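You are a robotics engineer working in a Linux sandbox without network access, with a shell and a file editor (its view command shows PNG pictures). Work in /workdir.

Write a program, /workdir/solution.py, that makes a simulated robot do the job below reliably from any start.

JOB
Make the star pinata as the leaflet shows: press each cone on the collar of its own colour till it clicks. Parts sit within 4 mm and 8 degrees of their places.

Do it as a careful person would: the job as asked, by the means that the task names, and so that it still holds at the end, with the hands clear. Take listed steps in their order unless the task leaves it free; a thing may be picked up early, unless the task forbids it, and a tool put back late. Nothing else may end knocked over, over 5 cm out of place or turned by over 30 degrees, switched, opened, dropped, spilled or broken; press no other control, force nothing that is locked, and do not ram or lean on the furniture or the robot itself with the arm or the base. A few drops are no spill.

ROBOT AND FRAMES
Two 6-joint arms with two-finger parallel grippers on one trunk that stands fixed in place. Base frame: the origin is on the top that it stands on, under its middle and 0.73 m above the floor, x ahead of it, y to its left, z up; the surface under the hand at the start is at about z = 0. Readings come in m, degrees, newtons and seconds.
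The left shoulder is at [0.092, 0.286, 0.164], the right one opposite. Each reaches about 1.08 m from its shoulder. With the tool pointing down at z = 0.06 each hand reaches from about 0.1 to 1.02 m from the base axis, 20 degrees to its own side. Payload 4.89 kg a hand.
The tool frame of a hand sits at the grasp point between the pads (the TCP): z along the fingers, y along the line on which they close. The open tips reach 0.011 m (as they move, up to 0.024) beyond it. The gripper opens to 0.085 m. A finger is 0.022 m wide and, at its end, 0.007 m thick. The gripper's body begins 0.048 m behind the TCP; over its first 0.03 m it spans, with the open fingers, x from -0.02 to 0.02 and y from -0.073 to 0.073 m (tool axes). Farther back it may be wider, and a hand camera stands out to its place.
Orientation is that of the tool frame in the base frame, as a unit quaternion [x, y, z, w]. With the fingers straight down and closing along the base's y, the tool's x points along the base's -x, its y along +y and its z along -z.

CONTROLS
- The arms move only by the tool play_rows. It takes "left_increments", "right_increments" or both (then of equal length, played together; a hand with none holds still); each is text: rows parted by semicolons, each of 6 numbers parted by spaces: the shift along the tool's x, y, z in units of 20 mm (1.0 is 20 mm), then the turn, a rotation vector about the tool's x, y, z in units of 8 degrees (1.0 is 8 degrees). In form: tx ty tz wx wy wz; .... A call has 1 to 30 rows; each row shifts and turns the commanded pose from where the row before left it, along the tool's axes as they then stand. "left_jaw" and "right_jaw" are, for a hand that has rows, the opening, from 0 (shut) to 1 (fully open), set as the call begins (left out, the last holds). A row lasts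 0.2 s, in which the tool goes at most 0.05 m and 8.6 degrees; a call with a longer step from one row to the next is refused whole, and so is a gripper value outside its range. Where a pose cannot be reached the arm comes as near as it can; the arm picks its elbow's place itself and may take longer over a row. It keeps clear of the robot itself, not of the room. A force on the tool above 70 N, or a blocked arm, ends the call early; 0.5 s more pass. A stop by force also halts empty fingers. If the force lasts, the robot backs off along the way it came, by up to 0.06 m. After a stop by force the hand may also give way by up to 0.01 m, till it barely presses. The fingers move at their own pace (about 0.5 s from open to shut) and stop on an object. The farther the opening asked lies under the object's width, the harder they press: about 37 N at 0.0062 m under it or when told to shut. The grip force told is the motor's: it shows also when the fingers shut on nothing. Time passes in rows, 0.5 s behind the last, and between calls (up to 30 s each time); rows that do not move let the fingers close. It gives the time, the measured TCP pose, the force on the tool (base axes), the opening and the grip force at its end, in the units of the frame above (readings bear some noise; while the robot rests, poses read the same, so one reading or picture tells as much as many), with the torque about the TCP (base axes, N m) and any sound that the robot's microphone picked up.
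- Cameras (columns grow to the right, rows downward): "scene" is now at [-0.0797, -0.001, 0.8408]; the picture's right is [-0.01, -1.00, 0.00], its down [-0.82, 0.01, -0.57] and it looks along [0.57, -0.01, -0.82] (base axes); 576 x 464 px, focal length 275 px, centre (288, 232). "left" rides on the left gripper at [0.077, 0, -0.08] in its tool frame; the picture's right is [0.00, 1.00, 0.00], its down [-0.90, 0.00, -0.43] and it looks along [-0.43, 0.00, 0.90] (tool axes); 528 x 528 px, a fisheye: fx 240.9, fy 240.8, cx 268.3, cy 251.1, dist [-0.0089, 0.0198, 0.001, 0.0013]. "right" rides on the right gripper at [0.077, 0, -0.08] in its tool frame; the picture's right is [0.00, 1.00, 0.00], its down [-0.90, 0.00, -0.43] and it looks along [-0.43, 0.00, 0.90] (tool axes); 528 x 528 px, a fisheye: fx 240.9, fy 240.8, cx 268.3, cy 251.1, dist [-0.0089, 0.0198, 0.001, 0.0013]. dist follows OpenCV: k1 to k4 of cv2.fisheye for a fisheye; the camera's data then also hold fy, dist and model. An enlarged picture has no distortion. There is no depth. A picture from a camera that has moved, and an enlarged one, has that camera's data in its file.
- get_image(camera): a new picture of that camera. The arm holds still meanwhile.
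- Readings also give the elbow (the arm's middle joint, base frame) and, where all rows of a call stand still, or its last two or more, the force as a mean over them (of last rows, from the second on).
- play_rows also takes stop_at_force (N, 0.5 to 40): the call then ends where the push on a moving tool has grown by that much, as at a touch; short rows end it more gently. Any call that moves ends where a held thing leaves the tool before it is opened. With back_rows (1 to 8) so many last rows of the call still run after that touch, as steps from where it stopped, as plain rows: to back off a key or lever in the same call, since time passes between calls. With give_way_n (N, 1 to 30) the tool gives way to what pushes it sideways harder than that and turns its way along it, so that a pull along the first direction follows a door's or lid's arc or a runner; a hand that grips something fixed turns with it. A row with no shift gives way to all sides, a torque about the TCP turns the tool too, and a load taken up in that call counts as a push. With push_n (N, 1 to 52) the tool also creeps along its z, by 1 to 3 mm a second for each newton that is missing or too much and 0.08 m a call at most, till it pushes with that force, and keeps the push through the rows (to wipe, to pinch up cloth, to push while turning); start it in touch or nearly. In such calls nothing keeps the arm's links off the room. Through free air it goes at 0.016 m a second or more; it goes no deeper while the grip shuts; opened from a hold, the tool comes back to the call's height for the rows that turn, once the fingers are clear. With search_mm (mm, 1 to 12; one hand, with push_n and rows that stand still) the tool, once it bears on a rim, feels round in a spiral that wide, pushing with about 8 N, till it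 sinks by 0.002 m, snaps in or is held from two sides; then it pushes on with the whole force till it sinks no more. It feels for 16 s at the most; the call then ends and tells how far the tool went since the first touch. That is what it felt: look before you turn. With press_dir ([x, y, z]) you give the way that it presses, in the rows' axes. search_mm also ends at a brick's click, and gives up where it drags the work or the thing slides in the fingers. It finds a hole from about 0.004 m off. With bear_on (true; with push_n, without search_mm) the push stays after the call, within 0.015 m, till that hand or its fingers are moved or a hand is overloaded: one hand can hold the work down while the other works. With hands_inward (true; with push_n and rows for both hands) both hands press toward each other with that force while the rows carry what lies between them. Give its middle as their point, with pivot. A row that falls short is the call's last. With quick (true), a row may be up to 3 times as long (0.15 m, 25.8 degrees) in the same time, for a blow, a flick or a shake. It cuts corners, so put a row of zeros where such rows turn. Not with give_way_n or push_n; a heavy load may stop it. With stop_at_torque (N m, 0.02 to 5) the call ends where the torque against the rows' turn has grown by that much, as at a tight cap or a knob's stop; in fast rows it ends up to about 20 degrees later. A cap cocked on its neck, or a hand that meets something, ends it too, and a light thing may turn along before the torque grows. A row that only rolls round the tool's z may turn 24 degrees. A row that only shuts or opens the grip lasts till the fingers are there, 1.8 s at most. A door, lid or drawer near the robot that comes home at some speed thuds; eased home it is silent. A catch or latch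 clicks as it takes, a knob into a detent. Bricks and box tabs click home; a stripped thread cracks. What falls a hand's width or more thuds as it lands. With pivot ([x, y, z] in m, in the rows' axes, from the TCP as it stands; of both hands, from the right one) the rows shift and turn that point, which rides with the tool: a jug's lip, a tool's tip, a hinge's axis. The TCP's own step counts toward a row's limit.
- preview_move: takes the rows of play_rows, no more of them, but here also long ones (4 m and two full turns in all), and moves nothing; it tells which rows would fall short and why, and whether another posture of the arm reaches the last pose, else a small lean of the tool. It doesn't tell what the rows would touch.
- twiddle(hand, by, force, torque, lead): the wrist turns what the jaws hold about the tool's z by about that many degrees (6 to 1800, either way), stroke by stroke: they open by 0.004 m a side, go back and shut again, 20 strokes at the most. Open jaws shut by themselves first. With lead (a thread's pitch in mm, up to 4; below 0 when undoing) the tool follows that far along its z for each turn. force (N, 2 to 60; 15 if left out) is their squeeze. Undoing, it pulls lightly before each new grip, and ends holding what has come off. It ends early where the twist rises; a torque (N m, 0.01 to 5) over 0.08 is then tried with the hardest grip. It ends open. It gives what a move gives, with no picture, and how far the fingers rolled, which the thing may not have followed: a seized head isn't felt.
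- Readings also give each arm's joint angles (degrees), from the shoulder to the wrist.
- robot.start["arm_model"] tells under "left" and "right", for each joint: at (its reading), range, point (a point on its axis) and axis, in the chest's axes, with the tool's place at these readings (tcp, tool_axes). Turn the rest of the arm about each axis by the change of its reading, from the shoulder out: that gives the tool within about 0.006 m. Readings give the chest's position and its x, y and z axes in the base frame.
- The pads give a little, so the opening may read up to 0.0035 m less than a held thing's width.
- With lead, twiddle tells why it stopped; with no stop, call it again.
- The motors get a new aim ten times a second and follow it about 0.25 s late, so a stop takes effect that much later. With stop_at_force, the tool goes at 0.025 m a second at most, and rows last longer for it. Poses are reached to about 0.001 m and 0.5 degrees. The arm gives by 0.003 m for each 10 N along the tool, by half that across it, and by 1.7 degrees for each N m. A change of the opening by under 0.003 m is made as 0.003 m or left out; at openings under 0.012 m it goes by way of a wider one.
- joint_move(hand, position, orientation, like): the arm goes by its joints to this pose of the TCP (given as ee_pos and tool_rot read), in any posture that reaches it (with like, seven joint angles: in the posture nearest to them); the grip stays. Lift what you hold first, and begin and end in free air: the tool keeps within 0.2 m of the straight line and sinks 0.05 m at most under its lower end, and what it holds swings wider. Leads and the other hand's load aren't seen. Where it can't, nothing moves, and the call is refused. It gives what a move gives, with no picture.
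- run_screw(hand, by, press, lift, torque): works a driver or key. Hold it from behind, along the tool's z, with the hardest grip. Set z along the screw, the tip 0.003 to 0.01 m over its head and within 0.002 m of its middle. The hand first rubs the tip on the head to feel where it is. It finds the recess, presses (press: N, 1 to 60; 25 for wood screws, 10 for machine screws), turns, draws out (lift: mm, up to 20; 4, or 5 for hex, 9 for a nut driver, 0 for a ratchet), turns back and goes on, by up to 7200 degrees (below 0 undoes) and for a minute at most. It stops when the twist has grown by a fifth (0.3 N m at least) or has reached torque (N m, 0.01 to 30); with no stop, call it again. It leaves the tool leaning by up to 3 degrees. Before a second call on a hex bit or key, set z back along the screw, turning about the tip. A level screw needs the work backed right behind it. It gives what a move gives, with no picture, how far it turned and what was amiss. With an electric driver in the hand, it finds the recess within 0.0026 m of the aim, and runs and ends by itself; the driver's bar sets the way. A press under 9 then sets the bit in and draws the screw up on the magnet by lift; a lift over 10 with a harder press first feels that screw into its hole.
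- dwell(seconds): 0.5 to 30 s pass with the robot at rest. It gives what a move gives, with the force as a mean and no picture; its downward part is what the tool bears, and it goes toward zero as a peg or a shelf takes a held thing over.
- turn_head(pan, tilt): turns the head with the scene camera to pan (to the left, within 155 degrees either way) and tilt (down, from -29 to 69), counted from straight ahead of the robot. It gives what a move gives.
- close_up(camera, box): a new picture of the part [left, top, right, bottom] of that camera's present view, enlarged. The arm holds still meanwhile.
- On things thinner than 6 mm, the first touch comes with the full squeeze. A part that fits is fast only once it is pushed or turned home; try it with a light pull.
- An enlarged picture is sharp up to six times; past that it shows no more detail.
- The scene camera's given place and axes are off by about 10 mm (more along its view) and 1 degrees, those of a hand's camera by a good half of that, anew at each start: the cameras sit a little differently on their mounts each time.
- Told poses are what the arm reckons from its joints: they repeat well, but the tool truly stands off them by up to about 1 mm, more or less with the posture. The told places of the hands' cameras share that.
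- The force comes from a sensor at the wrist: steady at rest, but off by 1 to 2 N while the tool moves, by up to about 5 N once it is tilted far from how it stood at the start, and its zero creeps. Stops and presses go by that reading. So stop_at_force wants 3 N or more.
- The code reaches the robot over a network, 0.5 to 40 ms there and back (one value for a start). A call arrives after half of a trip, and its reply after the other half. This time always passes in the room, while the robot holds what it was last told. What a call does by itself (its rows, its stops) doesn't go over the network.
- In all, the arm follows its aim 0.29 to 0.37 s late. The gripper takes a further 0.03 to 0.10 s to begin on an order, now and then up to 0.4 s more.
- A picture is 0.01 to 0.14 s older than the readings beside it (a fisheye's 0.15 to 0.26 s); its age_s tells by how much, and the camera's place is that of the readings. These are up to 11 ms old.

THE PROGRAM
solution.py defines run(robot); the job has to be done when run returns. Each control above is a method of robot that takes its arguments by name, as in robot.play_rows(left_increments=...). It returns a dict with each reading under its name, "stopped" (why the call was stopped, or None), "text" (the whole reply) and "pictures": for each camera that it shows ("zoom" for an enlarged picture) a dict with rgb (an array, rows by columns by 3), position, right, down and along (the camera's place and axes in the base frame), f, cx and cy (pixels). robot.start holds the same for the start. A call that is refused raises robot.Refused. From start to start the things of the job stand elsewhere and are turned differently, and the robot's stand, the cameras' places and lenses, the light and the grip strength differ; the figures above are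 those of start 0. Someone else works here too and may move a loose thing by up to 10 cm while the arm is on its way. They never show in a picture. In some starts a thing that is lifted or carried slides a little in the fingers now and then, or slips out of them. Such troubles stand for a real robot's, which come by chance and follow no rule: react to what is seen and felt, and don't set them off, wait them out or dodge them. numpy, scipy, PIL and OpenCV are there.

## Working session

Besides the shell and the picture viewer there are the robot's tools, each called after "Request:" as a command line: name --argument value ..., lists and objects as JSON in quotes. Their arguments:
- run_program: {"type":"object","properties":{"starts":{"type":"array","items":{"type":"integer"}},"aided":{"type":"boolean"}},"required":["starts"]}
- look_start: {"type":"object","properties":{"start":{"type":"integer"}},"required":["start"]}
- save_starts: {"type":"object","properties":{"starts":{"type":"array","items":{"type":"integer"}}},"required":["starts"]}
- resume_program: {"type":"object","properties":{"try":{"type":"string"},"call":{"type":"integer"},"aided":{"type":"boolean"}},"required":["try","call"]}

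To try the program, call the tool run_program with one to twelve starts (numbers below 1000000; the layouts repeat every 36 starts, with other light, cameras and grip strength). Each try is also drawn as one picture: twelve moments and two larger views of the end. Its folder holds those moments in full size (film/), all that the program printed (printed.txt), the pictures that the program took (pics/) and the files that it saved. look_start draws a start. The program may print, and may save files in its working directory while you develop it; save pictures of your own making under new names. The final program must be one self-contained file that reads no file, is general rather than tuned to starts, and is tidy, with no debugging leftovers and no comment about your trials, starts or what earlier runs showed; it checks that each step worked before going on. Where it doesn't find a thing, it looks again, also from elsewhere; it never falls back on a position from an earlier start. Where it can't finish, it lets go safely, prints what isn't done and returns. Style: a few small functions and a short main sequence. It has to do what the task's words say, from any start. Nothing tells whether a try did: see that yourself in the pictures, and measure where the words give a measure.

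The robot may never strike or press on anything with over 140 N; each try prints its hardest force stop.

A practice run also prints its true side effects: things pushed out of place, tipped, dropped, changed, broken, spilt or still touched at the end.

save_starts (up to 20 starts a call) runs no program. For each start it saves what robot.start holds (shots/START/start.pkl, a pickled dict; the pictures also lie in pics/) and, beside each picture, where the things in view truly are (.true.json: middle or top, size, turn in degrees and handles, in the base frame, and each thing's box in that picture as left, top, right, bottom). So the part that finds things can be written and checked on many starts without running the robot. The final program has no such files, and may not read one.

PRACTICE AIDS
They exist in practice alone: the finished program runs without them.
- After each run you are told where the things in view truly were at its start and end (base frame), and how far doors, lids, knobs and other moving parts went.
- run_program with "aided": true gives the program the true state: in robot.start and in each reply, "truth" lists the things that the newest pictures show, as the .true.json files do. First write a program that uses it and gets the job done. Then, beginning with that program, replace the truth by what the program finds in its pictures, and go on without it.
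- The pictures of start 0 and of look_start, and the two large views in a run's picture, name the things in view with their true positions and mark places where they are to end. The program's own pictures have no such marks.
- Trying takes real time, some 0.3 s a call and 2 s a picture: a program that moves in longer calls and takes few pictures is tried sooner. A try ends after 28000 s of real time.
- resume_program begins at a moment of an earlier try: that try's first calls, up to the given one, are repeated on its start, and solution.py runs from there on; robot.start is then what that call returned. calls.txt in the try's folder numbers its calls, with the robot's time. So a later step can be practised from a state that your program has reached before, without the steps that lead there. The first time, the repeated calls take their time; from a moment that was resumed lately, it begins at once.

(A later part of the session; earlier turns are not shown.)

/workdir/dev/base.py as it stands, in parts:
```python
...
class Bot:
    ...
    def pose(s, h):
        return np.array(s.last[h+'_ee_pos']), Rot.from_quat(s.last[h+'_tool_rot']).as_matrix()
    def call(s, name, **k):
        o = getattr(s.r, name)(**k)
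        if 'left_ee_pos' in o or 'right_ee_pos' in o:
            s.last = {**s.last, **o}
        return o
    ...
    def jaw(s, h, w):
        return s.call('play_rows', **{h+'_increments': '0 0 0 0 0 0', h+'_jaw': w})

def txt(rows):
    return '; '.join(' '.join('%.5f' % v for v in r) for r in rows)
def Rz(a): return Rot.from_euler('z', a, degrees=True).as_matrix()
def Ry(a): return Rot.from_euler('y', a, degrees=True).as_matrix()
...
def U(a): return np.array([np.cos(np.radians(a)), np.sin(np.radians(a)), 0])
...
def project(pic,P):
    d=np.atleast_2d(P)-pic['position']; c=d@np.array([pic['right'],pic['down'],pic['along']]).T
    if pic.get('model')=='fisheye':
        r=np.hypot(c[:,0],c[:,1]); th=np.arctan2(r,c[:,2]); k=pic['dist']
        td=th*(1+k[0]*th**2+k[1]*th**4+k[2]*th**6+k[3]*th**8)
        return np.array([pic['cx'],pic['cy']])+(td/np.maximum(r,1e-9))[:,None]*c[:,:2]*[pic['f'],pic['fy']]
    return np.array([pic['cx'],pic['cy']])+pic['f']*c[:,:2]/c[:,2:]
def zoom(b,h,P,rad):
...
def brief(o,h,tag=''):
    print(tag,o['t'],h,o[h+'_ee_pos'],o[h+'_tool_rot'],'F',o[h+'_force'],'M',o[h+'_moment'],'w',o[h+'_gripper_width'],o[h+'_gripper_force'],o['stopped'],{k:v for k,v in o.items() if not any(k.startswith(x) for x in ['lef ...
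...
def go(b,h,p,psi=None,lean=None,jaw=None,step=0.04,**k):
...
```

View /workdir/m.png

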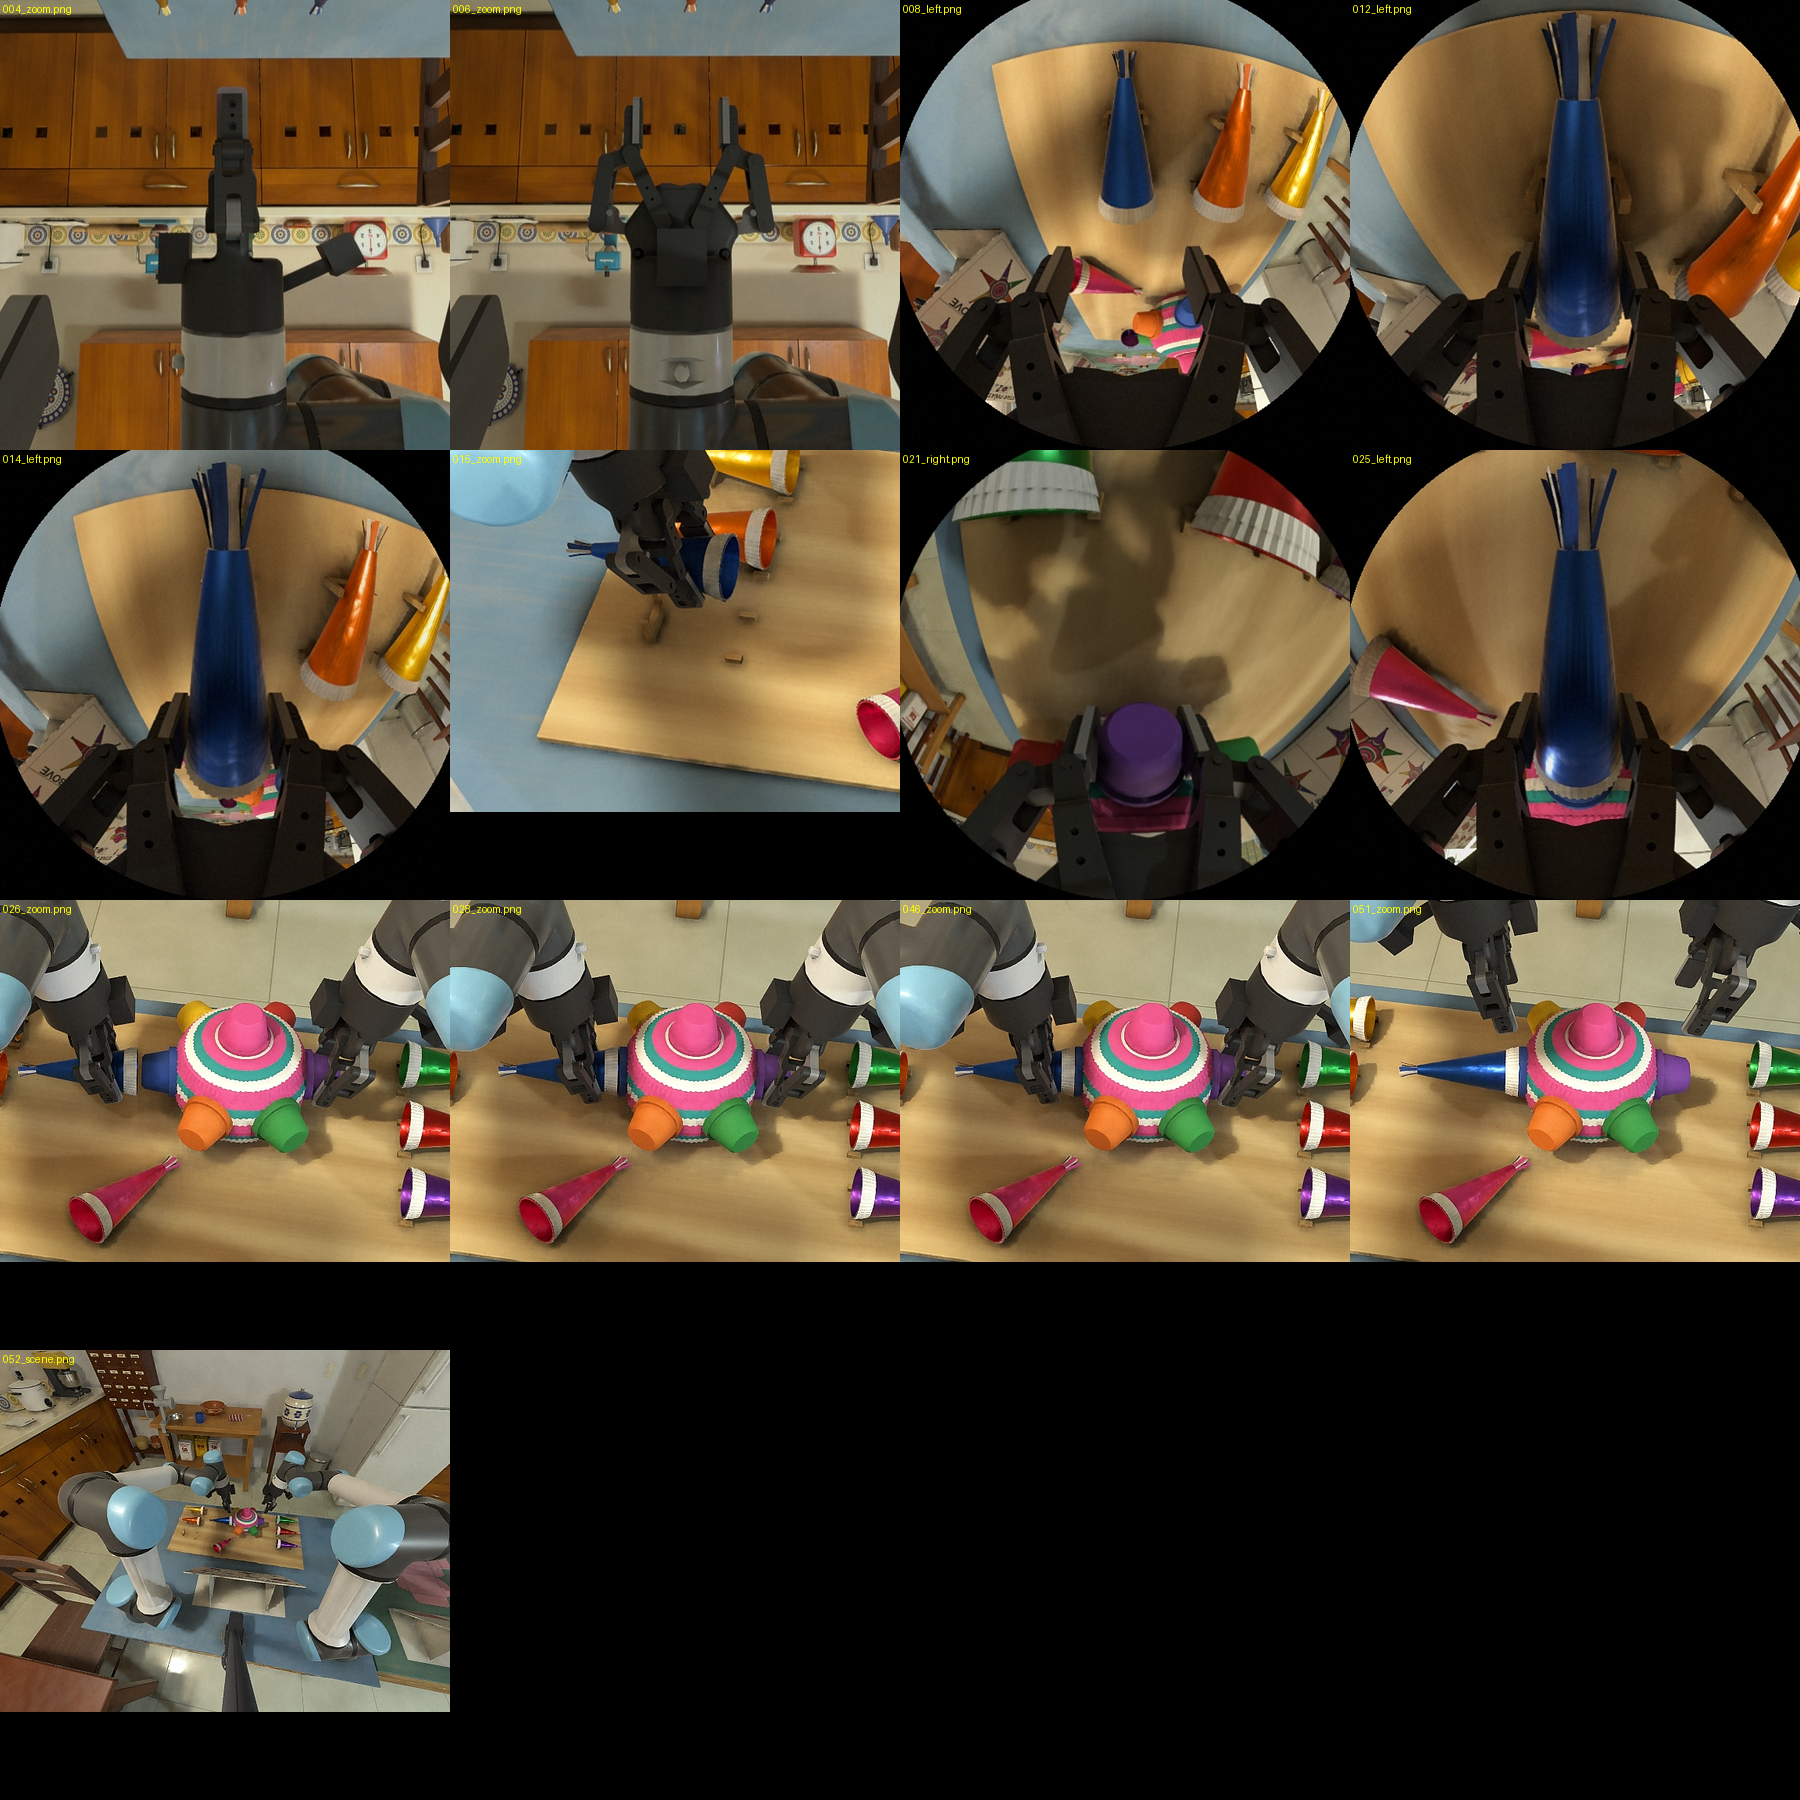

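```bash
cd /workdir; python3 -c "
from PIL import Image, ImageDraw
W=Image.new('RGB',(6*330,6*200))
for i in range(36):
    m=Image.open(f'shots/{i}/pics/000_'+('left' if i%2 else 'right')+'.png').crop((0,0,528,320)).resize((330,200),Image.LANCZOS)
    ImageDraw.Draw(m).text((3,3),str(i),fill=(255,255,0))
    W.paste(m,(330*(i%6),200*(i//6)))
W.save('m.png')
W=Image.new('RGB',(6*330,4*266))
for i in range(12,36):
    m=Image.open(f'shots/{i}/pics/000_scene.png').crop((110,110,470,400)).resize((330,266),Image.LANCZOS)
    ImageDraw.Draw(m).text((3,3),str(i),fill=(255,255,0))
    W.paste(m,(330*(i%6),266*(i//6-2)))
W.save('m2.png')
"
```

```text
(no output)
```

View /workdir/m.png

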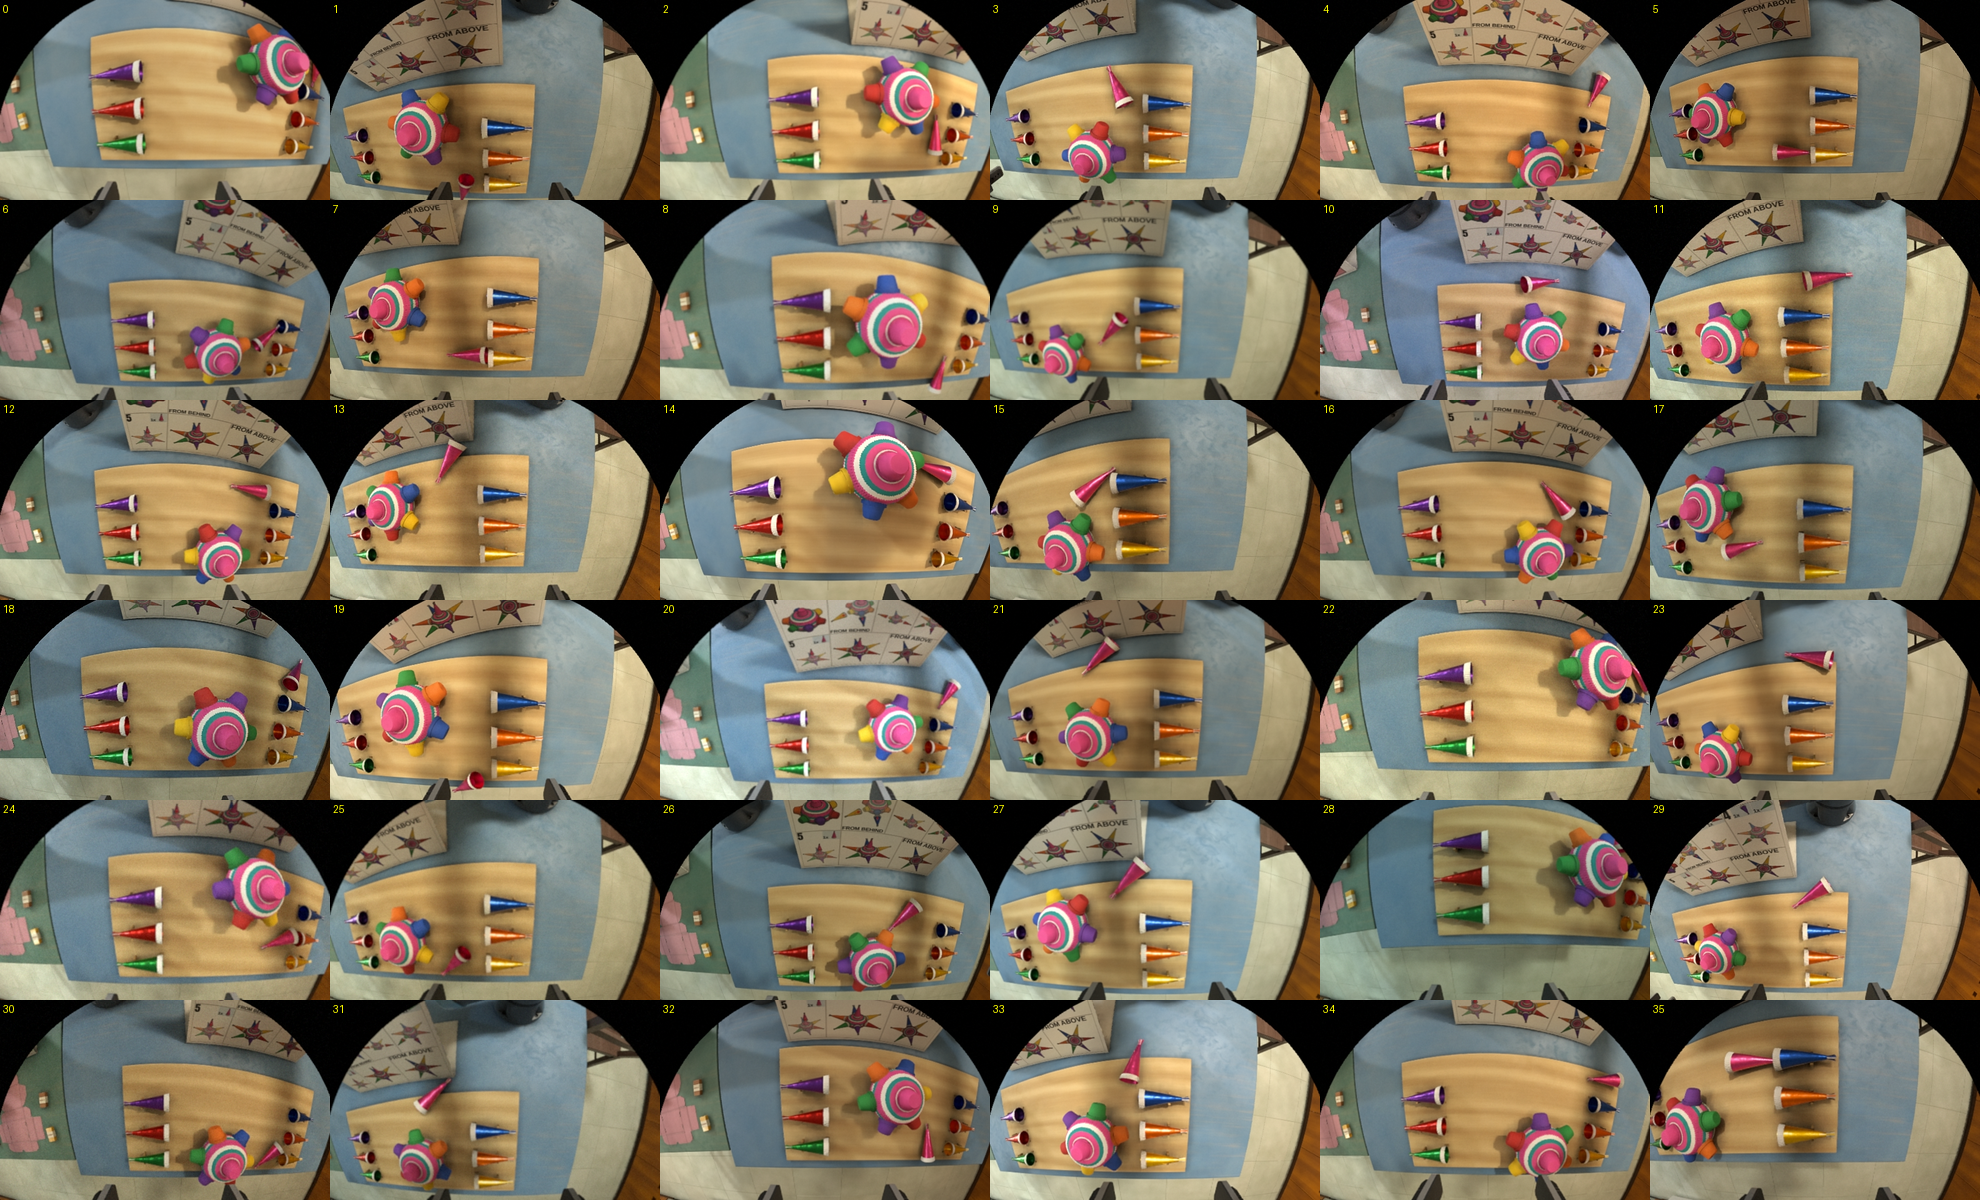

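View /workdir/m2.png

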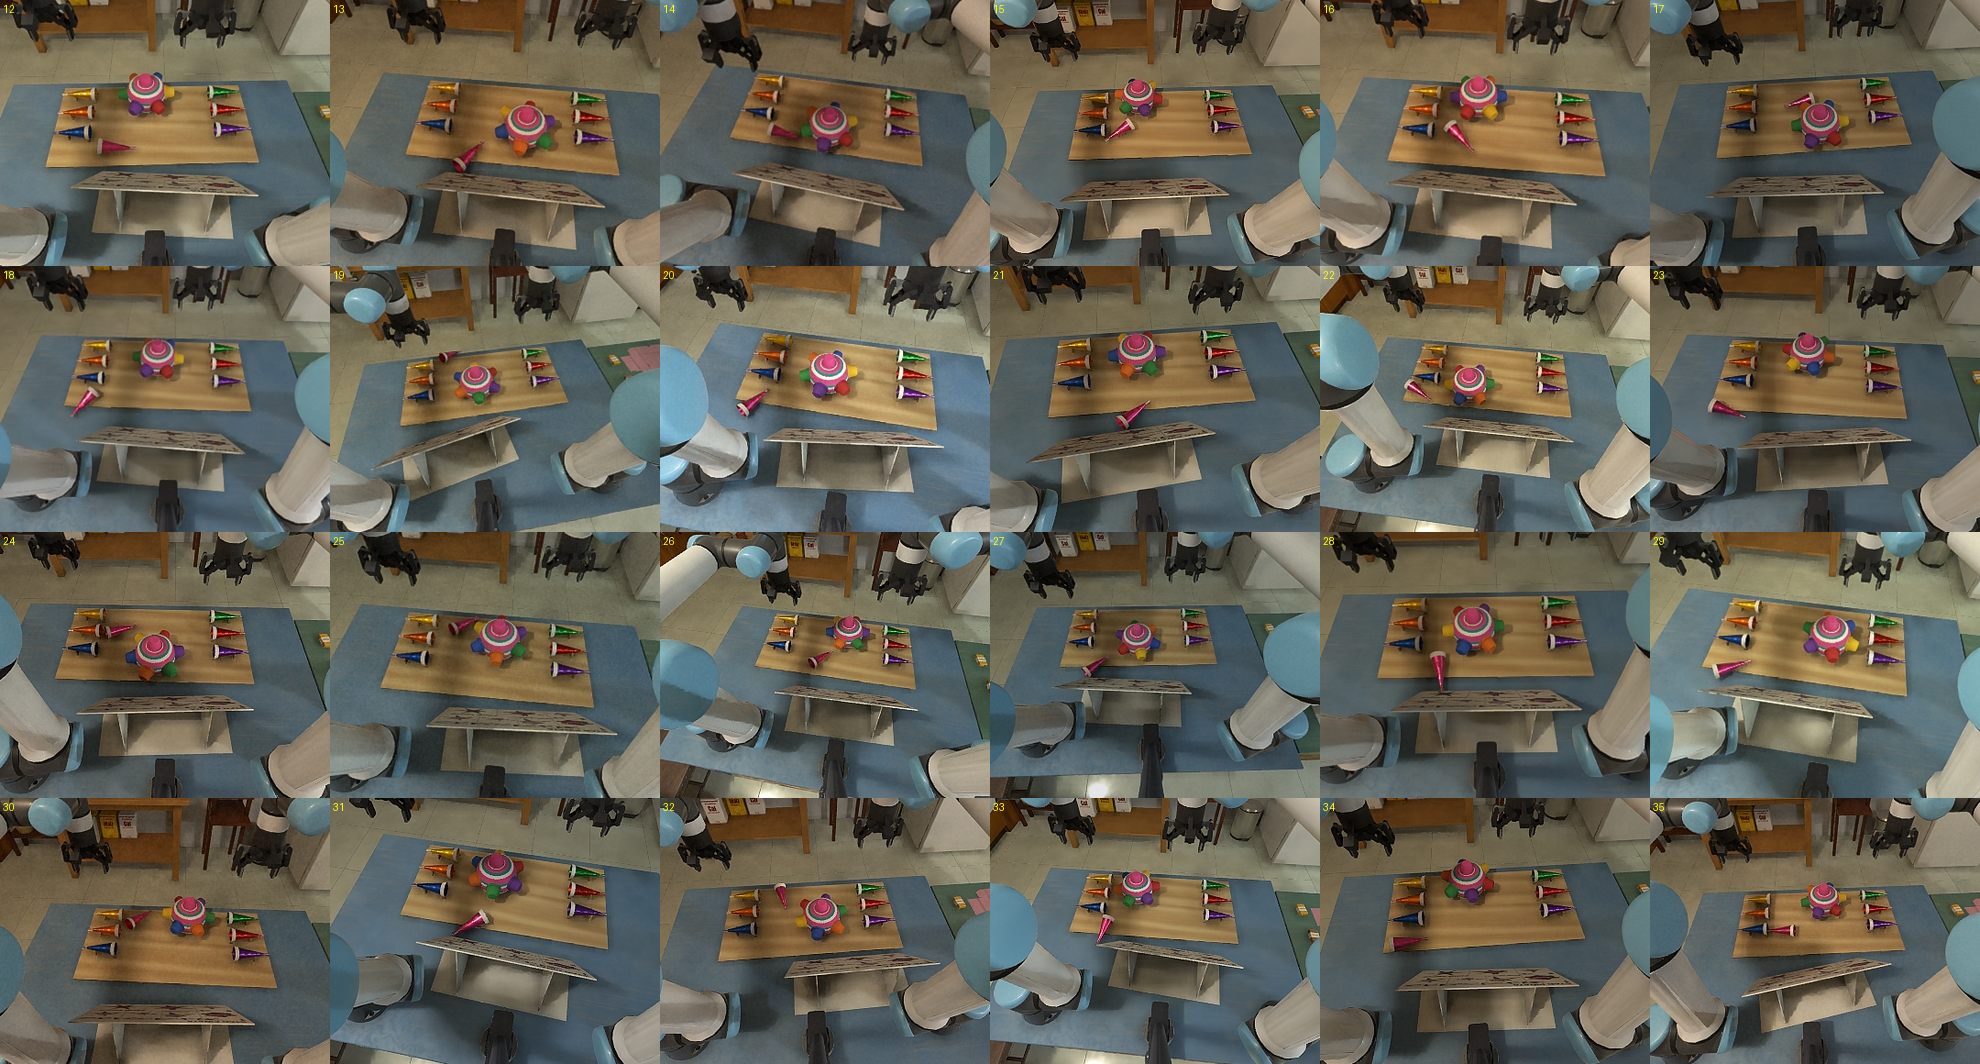

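```bash
cd /workdir; sed -n 1,30p runs/008_start26/calls.txt; cat > dev/e4.py <<'EOF'
def run(robot):
    b = Bot(robot); L=15
    ball=np.array([0.585,0.008,0.068]); a=98
    side=U(a+90)
    up=np.array([0,0,1.])
    for dy,dz,dp,dw in [(6,0,0,0),(0,6,0,0),(0,-6,0,0),(0,0,12,0),(0,0,-12,0),(0,0,0,8),(4,4,8,5)][CASE:CASE+1]:
        m=ball+U(a)*0.115+side*dy/1000+up*dz/1000
        ax=Rz(a+dw)@Ry(dp)@np.array([1.,0,0])
        brief(go(b,'left',m+ax*0.032,a+dw,L+dp),'left','pre')
        o=go(b,'left',m+ax*0.032-U(a)*0.045,step=0.003,stop_at_force=6); brief(o,'left','touch')
        d=b.pose('left')[1].T@-U(a)
        for i in range(22):
            o=b.call('play_rows',left_increments=txt([np.r_[d*0.003/0.02,0,0,0]]))
            print(round((ball-o['left_ee_pos'])@U(a),4), round((np.array(o['right_ee_pos'])-o['left_ee_pos'])@U(a),4), o['left_force'],o['left_moment'],o['left_gripper_width'],o['left_gripper_force'],o.get('heard'))
            if o.get('heard') or np.linalg.norm(o['left_force'])>50: break
        zoom(b,'scene',ball,0.2)
        robot.get_image(camera='left')
EOF
(echo CASE=0; cat dev/base.py dev/e4.py) > solution.py
```

```text
1 1.5 s play_rows
2 5.1 s play_rows
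3 5.1 s close_up
4 8.2 s play_rows
5 8.2 s close_up
6 9.6 s play_rows
7 9.6 s get_image
8 14.3 s play_rows
9 15.3 s play_rows
10 15.3 s get_image
11 16.4 s play_rows
12 16.4 s get_image
13 16.4 s close_up
14 18.2 s play_rows
15 19.6 s play_rows
16 22.6 s play_rows
17 24.3 s play_rows
18 24.3 s get_image
19 26.0 s play_rows
20 27.0 s play_rows
21 27.0 s get_image
22 27.0 s close_up
23 29.3 s play_rows
24 29.3 s close_up
25 30.2 s play_rows
26 31.0 s play_rows
27 31.8 s play_rows
28 32.7 s play_rows
29 33.5 s play_rows
30 34.4 s play_rows
```

Request:
resume_program --try "008_start26" --call 20 --aided true

```text
start 26: the program crashed; ended at 35 s after 6 calls; force stops 0; side effects: pinata ball is still touched; pinata cone blue is still touched; picture: runs/009_start26/film.png
truly, at the start (base frame, m): pinata ball middle [0.585, 0.008, 0.068], turned -22.0 degrees; red cone middle [0.565, -0.241, 0.037], turned 90.0 degrees; yellow cone middle [0.655, 0.345, 0.037], turned 90.0 degrees; blue cone middle [0.475, 0.345, 0.037], turned 90.0 degrees; orange cone middle [0.565, 0.345, 0.037], turned 90.0 degrees; green cone middle [0.655, -0.241, 0.037], turned 90.0 degrees; purple cone middle [0.475, -0.241, 0.037], turned 90.0 degrees; pink cone middle [0.444, 0.113, 0.027], turned -41.0 degrees; pinata board middle [0.535, 0.052, 0.019], turned 90.0 degrees; pinata leaflet middle [0.2, -0.002, 0.133], turned 92.0 degrees
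truly, at the end (base frame, m): pinata ball middle [0.582, 0.005, 0.068], turned -21.0 degrees; red cone middle [0.565, -0.241, 0.037], turned 71.0 degrees; yellow cone middle [0.655, 0.345, 0.037], turned 109.0 degrees; blue cone middle [0.559, 0.147, 0.067], turned 127.0 degrees; orange cone middle [0.565, 0.345, 0.037], turned 109.0 degrees; green cone middle [0.655, -0.241, 0.037], turned 72.0 degrees; purple cone middle [0.475, -0.241, 0.037], turned 72.0 degrees; pink cone middle [0.44, 0.108, 0.026], turned -108.0 degrees; pinata board middle [0.535, 0.052, 0.019], turned 90.0 degrees; pinata leaflet middle [0.2, -0.002, 0.133], turned 92.0 degrees
pre 27.8 left [0.5592, 0.153, 0.0682] [0.649, 0.75, -0.085, 0.097] F [0.6, -0.1, -0.2] M [-0.01, 0.1, -0.02] w 0.0464 23.8 None {}
touch 31.2 left [0.5631, 0.12, 0.068] [0.65, 0.75, -0.084, 0.096] F [0.8, 0.9, -0.6] M [-0.08, 0.06, 0.01] w 0.0464 23.3 stopped in row 14 (left hand): the force on the tool changed by as much as was asked; the commanded pose now lies on the row's line, as far along as the tool got {}
-0.113 -0.2055 [1.1, 5.6, -0.7] [-0.07, 0.05, 0.13] 0.0464 23.4 None
-0.1109 -0.2051 [0.1, 10.8, 0.2] [-0.16, 0.03, 0.16] 0.0464 23.4 None
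-0.1092 -0.2046 [-0.7, 14.5, 0.0] [-0.05, 0.04, 0.15] 0.0464 23.2 None
-0.1075 -0.2042 [-1.1, 18.7, -0.1] [-0.05, 0.02, 0.3] 0.0464 23.3 snap
Traceback (most recent call last):
  File "solution.py", line 105, in run
    zoom(b,'scene',ball,0.2)
    ~~~~^^^^^^^^^^^^^^^^^^^^
  File "solution.py", line 55, in zoom
    pic=dict(b.r.start['pictures'][h])
             ~~~~~~~~~~~~~~~~~~~~~^^^
KeyError: 'scene'
```

```bash
cd /workdir; cat > dev/e4.py <<'EOF'
def run(robot):
    b = Bot(robot); L=15
    ball=np.array([0.585,0.008,0.068]); a=98
    side=U(a+90)
    up=np.array([0,0,1.])
    for dy,dz,dp,dw in [(0,0,0,0),(0,6,0,0),(0,-6,0,0),(0,0,12,0),(0,0,-12,0),(0,0,0,8),(0,0,0,0),(0,0,-20,0)]:
        print('case',dy,dz,dp,dw)
        m=ball+U(a)*0.115+side*dy/1000+up*dz/1000
        ax=Rz(a+dw)@Ry(dp)@np.array([1.,0,0])
        go(b,'left',m+ax*0.032,a+dw,L+dp)
        o=go(b,'left',m+ax*0.032-U(a)*0.045,step=0.003,stop_at_force=6)
        d=b.pose('left')[1].T@-U(a)
        for i in range(22):
            o=b.call('play_rows',left_increments=txt([np.r_[d*0.003/0.02,0,0,0]]))
            t={t['name']:t for t in o['truth']}
            if o.get('heard') or np.linalg.norm(o['left_force'])>10: break
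        t={t['name']:t for t in robot.get_image(camera='scene')['truth']}
        c=np.array(t['blue cone']['centre'])-t['pinata ball']['centre']
        print(o['left_force'],o['left_moment'],o['left_gripper_width'],o.get('heard'),'rel',np.round([c@U(a),c@side,c[2]],4),t['blue cone']['tilt'],t['pinata ball']['tilt'])
        b.call('play_rows',left_increments=txt([np.r_[-d*0.005/0.02,0,0,0]]*10))
        t={t['name']:t for t in robot.get_image(camera='scene')['truth']}
        p,R=b.pose('left'); print('   in hand',np.round(R.T@(t['blue cone']['centre']-p),4),t['blue cone']['tilt'],b.last['left_gripper_width'])
EOF
cat dev/base.py dev/e4.py > solution.py
```

```text
(no output)
```

Request:
resume_program --try "008_start26" --call 20 --aided true

```text
start 26: the program ran to its end; ended at 103 s after 68 calls; force stops 0; side effects: pinata ball is still touched; pinata cone blue is still touched; picture: runs/010_start26/film.png
truly, at the start (base frame, m): pinata ball middle [0.585, 0.008, 0.068], turned -22.0 degrees; red cone middle [0.565, -0.241, 0.037], turned 90.0 degrees; yellow cone middle [0.655, 0.345, 0.037], turned 90.0 degrees; blue cone middle [0.475, 0.345, 0.037], turned 90.0 degrees; orange cone middle [0.565, 0.345, 0.037], turned 90.0 degrees; green cone middle [0.655, -0.241, 0.037], turned 90.0 degrees; purple cone middle [0.475, -0.241, 0.037], turned 90.0 degrees; pink cone middle [0.444, 0.113, 0.027], turned -41.0 degrees; pinata board middle [0.535, 0.052, 0.019], turned 90.0 degrees; pinata leaflet middle [0.2, -0.002, 0.133], turned 92.0 degrees
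truly, at the end (base frame, m): pinata ball middle [0.586, 0.004, 0.068], turned -22.0 degrees; red cone middle [0.566, -0.241, 0.036], turned 0.0 degrees; yellow cone middle [0.656, 0.345, 0.036], turned -180.0 degrees; blue cone middle [0.559, 0.196, 0.089], turned 99.0 degrees; orange cone middle [0.566, 0.345, 0.036], turned -180.0 degrees; green cone middle [0.656, -0.241, 0.036], turned 0.0 degrees; purple cone middle [0.476, -0.241, 0.036], turned 0.0 degrees; pink cone middle [0.44, 0.108, 0.026], turned -108.0 degrees; pinata board middle [0.535, 0.052, 0.019], turned 90.0 degrees; pinata leaflet middle [0.2, -0.002, 0.133], turned 92.0 degrees
case 0 0 0 0
[-2.3, 10.5, 1.2] [-0.15, -0.03, -0.01] 0.0464 None rel [ 0.1443 -0.0011 -0.001 ] 90 0
   in hand [ 0.0328  0.0003 -0.0079] 90 0.0464
case 0 6 0 0
[-1.3, 15.4, -1.4] [-0.15, -0.05, 0.09] 0.0464 None rel [1.505e-01 1.000e-04 1.600e-02] 76 0
   in hand [ 0.0284 -0.0002 -0.0178] 76 0.0464
case 0 -6 0 0
[-1.8, 10.5, 3.4] [0.0, -0.02, -0.04] 0.0461 None rel [ 0.1503 -0.0009 -0.017 ] 105 0
   in hand [ 0.0329 -0.0001  0.0033] 105 0.0461
case 0 0 12 0
[-2.4, 9.9, -0.3] [-0.06, 0.0, -0.05] 0.0461 None rel [ 0.1495  0.0002 -0.013 ] 101 0
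   in hand [ 0.031  -0.0007 -0.0095] 101 0.0461
case 0 0 -12 0
[-1.6, 10.8, -0.2] [-0.02, -0.18, 0.04] 0.0461 None rel [0.1495 0.0002 0.013 ] 77 0
   in hand [ 0.0315  0.0001 -0.0085] 78 0.0461
case 0 0 0 8
[-2.6, 13.8, -0.3] [-0.08, -0.02, -0.26] 0.0461 None rel [ 0.1476  0.0085 -0.001 ] 90 0
   in hand [ 0.0315 -0.0005 -0.0073] 91 0.0461
case 0 0 0 0
[-1.4, 15.3, -0.9] [-0.07, 0.02, 0.02] 0.0461 None rel [ 0.1454 -0.0002  0.    ] 90 0
   in hand [ 0.0316 -0.0002 -0.0088] 90 0.0461
case 0 0 -20 0
[-2.2, 13.7, -1.3] [0.05, -0.08, 0.07] 0.0461 None rel [1.505e-01 1.000e-04 2.100e-02] 71 0
   in hand [ 0.0321  0.0003 -0.0072] 71 0.0461
```

```bash
cd /workdir; cat > dev/e5.py <<'EOF'
def run(robot):
    b = Bot(robot); L=15; S=0.055
    ball=np.array([0.585,0.008,0.068]); a=98
    cone=np.array([0.475,0.345,0.037]); g=cone+U(90)*(S-0.0655)
    go(b,'left',g+[0,0,0.10],90,L,jaw=0.055/0.085)
    go(b,'left',g,90,L,stop_at_force=5)
    brief(b.jaw('left',0.029/0.085),'left','grip')
    robot.get_image(camera='left')
    go(b,'left',g+[0,0,0.07],90,L)
    go(b,'right',ball+U(a+180)*0.091+[0,0,0.2],a+180,L,jaw=0.062/0.085)
    go(b,'right',ball+U(a+180)*0.091+[0,0,0.06],a+180,L)
    go(b,'right',ball+U(a+180)*0.091,a+180,L,stop_at_force=5)
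    b.jaw('right',0)
    side=U(a+90); up=np.array([0,0,1.])
    go(b,'left',ball+U(a)*(0.115+S)+up*0.04,a,L)
    def rel(tag):
        o=b.last
        t={t['name']:t for t in robot.get_image(camera='left')['truth']}
        if 'pinata ball' not in t: t={t['name']:t for t in robot.get_image(camera='scene')['truth']}
        c=np.array(t['blue cone']['centre'])-t['pinata ball']['centre']
        print(tag,o['left_force'],o['left_gripper_width'],o.get('heard'),'rel',np.round([c@U(a),c@side,c[2]],4),t['blue cone']['tilt'],'gap',round((np.array(o['left_ee_pos'])-o['right_ee_pos'])@U(a),4))
    def shift(ds):
        R=b.pose('left')[1]
        return b.call('play_rows',left_increments=txt([np.r_[R.T@d/0.02,0,0,0] for d in ds]))
    for dy,dz in [(0,0),(0,3),(0,-3),(0,6),(0,-6),(0,9),(0,-9)]:
        print('case',dy,dz)
        m=ball+U(a)*0.115+side*dy/1000+up*dz/1000
        go(b,'left',m+U(a)*S,a,L)
        o=go(b,'left',m+U(a)*(S-0.045),step=0.003,stop_at_force=6)
        for i in range(22):
            o=shift([-U(a)*0.003])
            if o.get('heard') or np.linalg.norm(o['left_force'])>7: break
        rel('  push')
        if abs(dz)>0:
            for k in range(4):
                sg=-1 if k%2 else 1
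                shift([sg*up*0.002]*4); rel('  at %d'%(sg*8)); shift([-sg*up*0.002]*4)
                if k==1: break
            rel('  back')
        shift([U(a)*0.005]*10)
        rel('  out')
EOF
cat dev/base.py dev/e5.py > solution.py
```

```text
(no output)
```

Request:
run_program --starts '[26]' --aided true

```text
start 26: the program ran to its end; ended at 119 s after 108 calls; force stops 0; side effects: pinata ball is still touched; pinata cone blue is still touched; picture: runs/011_start26/film.png
truly, at the start (base frame, m): pinata ball middle [0.585, 0.008, 0.068], turned -22.0 degrees; red cone middle [0.565, -0.241, 0.037], turned 90.0 degrees; yellow cone middle [0.655, 0.345, 0.037], turned 90.0 degrees; blue cone middle [0.475, 0.345, 0.037], turned 90.0 degrees; orange cone middle [0.565, 0.345, 0.037], turned 90.0 degrees; green cone middle [0.655, -0.241, 0.037], turned 90.0 degrees; purple cone middle [0.475, -0.241, 0.037], turned 90.0 degrees; pink cone middle [0.444, 0.113, 0.027], turned -41.0 degrees; pinata board middle [0.535, 0.052, 0.019], turned 90.0 degrees; pinata leaflet middle [0.2, -0.002, 0.133], turned 92.0 degrees
truly, at the end (base frame, m): pinata ball middle [0.586, 0.006, 0.068], turned -22.0 degrees; red cone middle [0.564, -0.241, 0.036], turned -179.0 degrees; yellow cone middle [0.654, 0.345, 0.036], turned 0.0 degrees; blue cone middle [0.558, 0.197, 0.054], turned -89.0 degrees; orange cone middle [0.564, 0.345, 0.036], turned 0.0 degrees; green cone middle [0.654, -0.241, 0.036], turned -179.0 degrees; purple cone middle [0.474, -0.241, 0.036], turned -179.0 degrees; pink cone middle [0.44, 0.108, 0.026], turned -108.0 degrees; pinata board middle [0.535, 0.052, 0.019], turned 90.0 degrees; pinata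 leaflet middle [0.2, -0.002, 0.133], turned 92.0 degrees
 0.0007 -0.002 ] 90 gap 0.2722
case 0 3
  push [-0.9, 10.5, -1.0] 0.0367 None rel [ 1.444e-01 -1.000e-04  1.000e-03] 89 gap 0.2283
  at 8 [-0.8, 9.1, -3.7] 0.0367 None rel [ 0.1454 -0.0002  0.006 ] 87 gap 0.228
  at -8 [-1.4, 11.9, 9.1] 0.0367 None rel [ 0.1454 -0.0002 -0.003 ] 91 gap 0.2282
  back [-1.4, 10.2, -2.3] 0.0367 None rel [ 0.1454 -0.0002  0.    ] 90 gap 0.2288
  out [0.2, -0.8, -0.9] 0.0367 None rel [0.1879 0.0009 0.001 ] 90 gap 0.2726
case 0 -3
  push [-1.5, 6.4, 3.0] 0.0364 None rel [ 0.1464 -0.0004 -0.005 ] 93 gap 0.2296
  at 8 [-0.5, 3.2, -3.8] 0.0364 None rel [ 1.444e-01 -1.000e-04  2.000e-03] 89 gap 0.2287
  at -8 [-3.7, 8.6, 17.0] 0.0364 None rel [ 0.1443 -0.0011 -0.007 ] 94 gap 0.2289
  back [0.1, 5.6, 1.1] 0.0364 None rel [ 1.444e-01 -1.000e-04 -5.000e-03] 93 gap 0.229
  out [-0.1, -0.6, -0.3] 0.0364 None rel [ 0.1929  0.0002 -0.005 ] 94 gap 0.2766
case 0 6
  push [-0.9, 10.5, -1.2] 0.0364 None rel [0.1485 0.0003 0.007 ] 83 gap 0.2319
  at 8 [-0.2, 8.5, -3.2] 0.0364 None rel [ 0.1474 -0.0005  0.012 ] 81 gap 0.2313
  at -8 [0.7, 4.0, 2.6] 0.0364 None rel [ 0.1445  0.0009 -0.002 ] 90 gap 0.2294
  back [0.3, 4.3, -3.8] 0.0364 None rel [0.1455 0.0008 0.002 ] 89 gap 0.2292
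  out [0.2, -1.0, -0.9] 0.0364 None rel [0.1919 0.0003 0.006 ] 86 gap 0.276
case 0 -6
  push [-2.3, 10.3, 2.1] 0.0364 None rel [ 0.1485  0.0003 -0.01  ] 98 gap 0.233
  at 8 [-0.1, 4.3, -2.8] 0.0364 None rel [0.1455 0.0008 0.    ] 90 gap 0.2296
  at -8 [-5.6, 10.0, 21.9] 0.0364 None rel [ 0.1454 -0.0002 -0.008 ] 95 gap 0.2298
  back [-1.1, 6.8, 5.6] 0.0364 None rel [ 0.1454 -0.0002 -0.007 ] 95 gap 0.2302
  out [0.2, -0.5, -0.4] 0.0364 None rel [ 0.192   0.0013 -0.01  ] 97 gap 0.2774
case 0 9
  push [-2.3, 8.1, 2.0] 0.0364 None rel [0.1749 0.0017 0.009 ] 93 gap 0.2597
  at 8 [-0.2, 2.7, -1.7] 0.0364 None rel [0.1718 0.0011 0.018 ] 85 gap 0.2566
  at -8 [0.3, -0.2, -0.4] 0.0364 None rel [0.1697 0.0004 0.002 ] 85 gap 0.2551
  back [0.0, -0.6, -0.9] 0.0364 None rel [0.1697 0.0004 0.011 ] 85 gap 0.2552
  out [-0.2, -1.1, -0.6] 0.0364 None rel [0.2193 0.0015 0.011 ] 85 gap 0.305
case 0 -9
  push [0.5, 10.3, 0.3] 0.036 None rel [ 0.1506  0.001  -0.014 ] 102 gap 0.2361
  at 8 [0.6, 1.7, -2.2] 0.036 None rel [ 0.1454 -0.0002 -0.003 ] 92 gap 0.231
  at -8 [-3.6, 8.6, 23.1] 0.036 None rel [ 0.1452 -0.0012 -0.01  ] 97 gap 0.2313
  back [1.3, 6.8, 7.1] 0.036 None rel [ 0.1462 -0.0014 -0.009 ] 96 gap 0.2321
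  out [0.3, -0.8, -0.5] 0.036 None rel [ 0.193   0.0011 -0.014 ] 101 gap 0.2798
```

```bash
cd /workdir; cat > dev/leaf.py <<'EOF'
import pickle, json, numpy as np, cv2, sys
sys.path.insert(0,'dev')
from base import *
def hit(pic,px,z):
    d=np.array([(px[0]-pic['cx'])/pic['f'],(px[1]-pic['cy'])/pic['f'],1])@np.array([pic['right'],pic['down'],pic['along']])
    return pic['position']+d*(z-pic['position'][2])/d[2]
ims=[]
for i in [1,2,19,32,4,8]:
    s=pickle.load(open(f'shots/{i}/start.pkl','rb')); T={}
    for c in ['scene','left','right']:
        for t in json.load(open(f'shots/{i}/pics/000_{c}.true.json'))['things']: T[t['name']]=t
    L=T['pinata leaflet']; R=Rz(L['yaw']-90); c=np.array(L['centre'])*[1,1,0]; pic=s['pictures']['scene']
    im=cv2.resize(pic['rgb'],None,fx=3,fy=3,interpolation=cv2.INTER_CUBIC)
    face=np.array([[0.0965,0.21,0],[0.0965,-0.21,0],[-0.04,-0.21,0.265],[-0.04,0.21,0.265]])
    foot=np.array([[0.0965,0.19,0],[0.0965,-0.19,0],[-0.0965,-0.19,0],[-0.0965,0.19,0]])
    B=T['pinata board']['centre']; board=np.array([[0.18,.37,0],[0.18,-.37,0],[-.18,-.37,0],[-.18,.37,0]])+[B[0],B[1],0.009]
    for P,col in [(c+face@R.T,(255,0,0)),(c+foot@R.T,(0,255,0)),(board,(0,255,255))]:
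        cv2.polylines(im,[np.round(project(pic,P)*3).astype(np.int32)],True,col,1)
    m=(project(pic,c+[0.15,0,0.1])[0]*3).astype(int)
    ims.append(cv2.getRectSubPix(im,(660,560),(float(m[0]),float(m[1]))))
Image.fromarray(np.vstack([np.hstack(ims[:3]),np.hstack(ims[3:])])).save('m.png')
EOF
python3 dev/leaf.py
```

```text
(no output)
```

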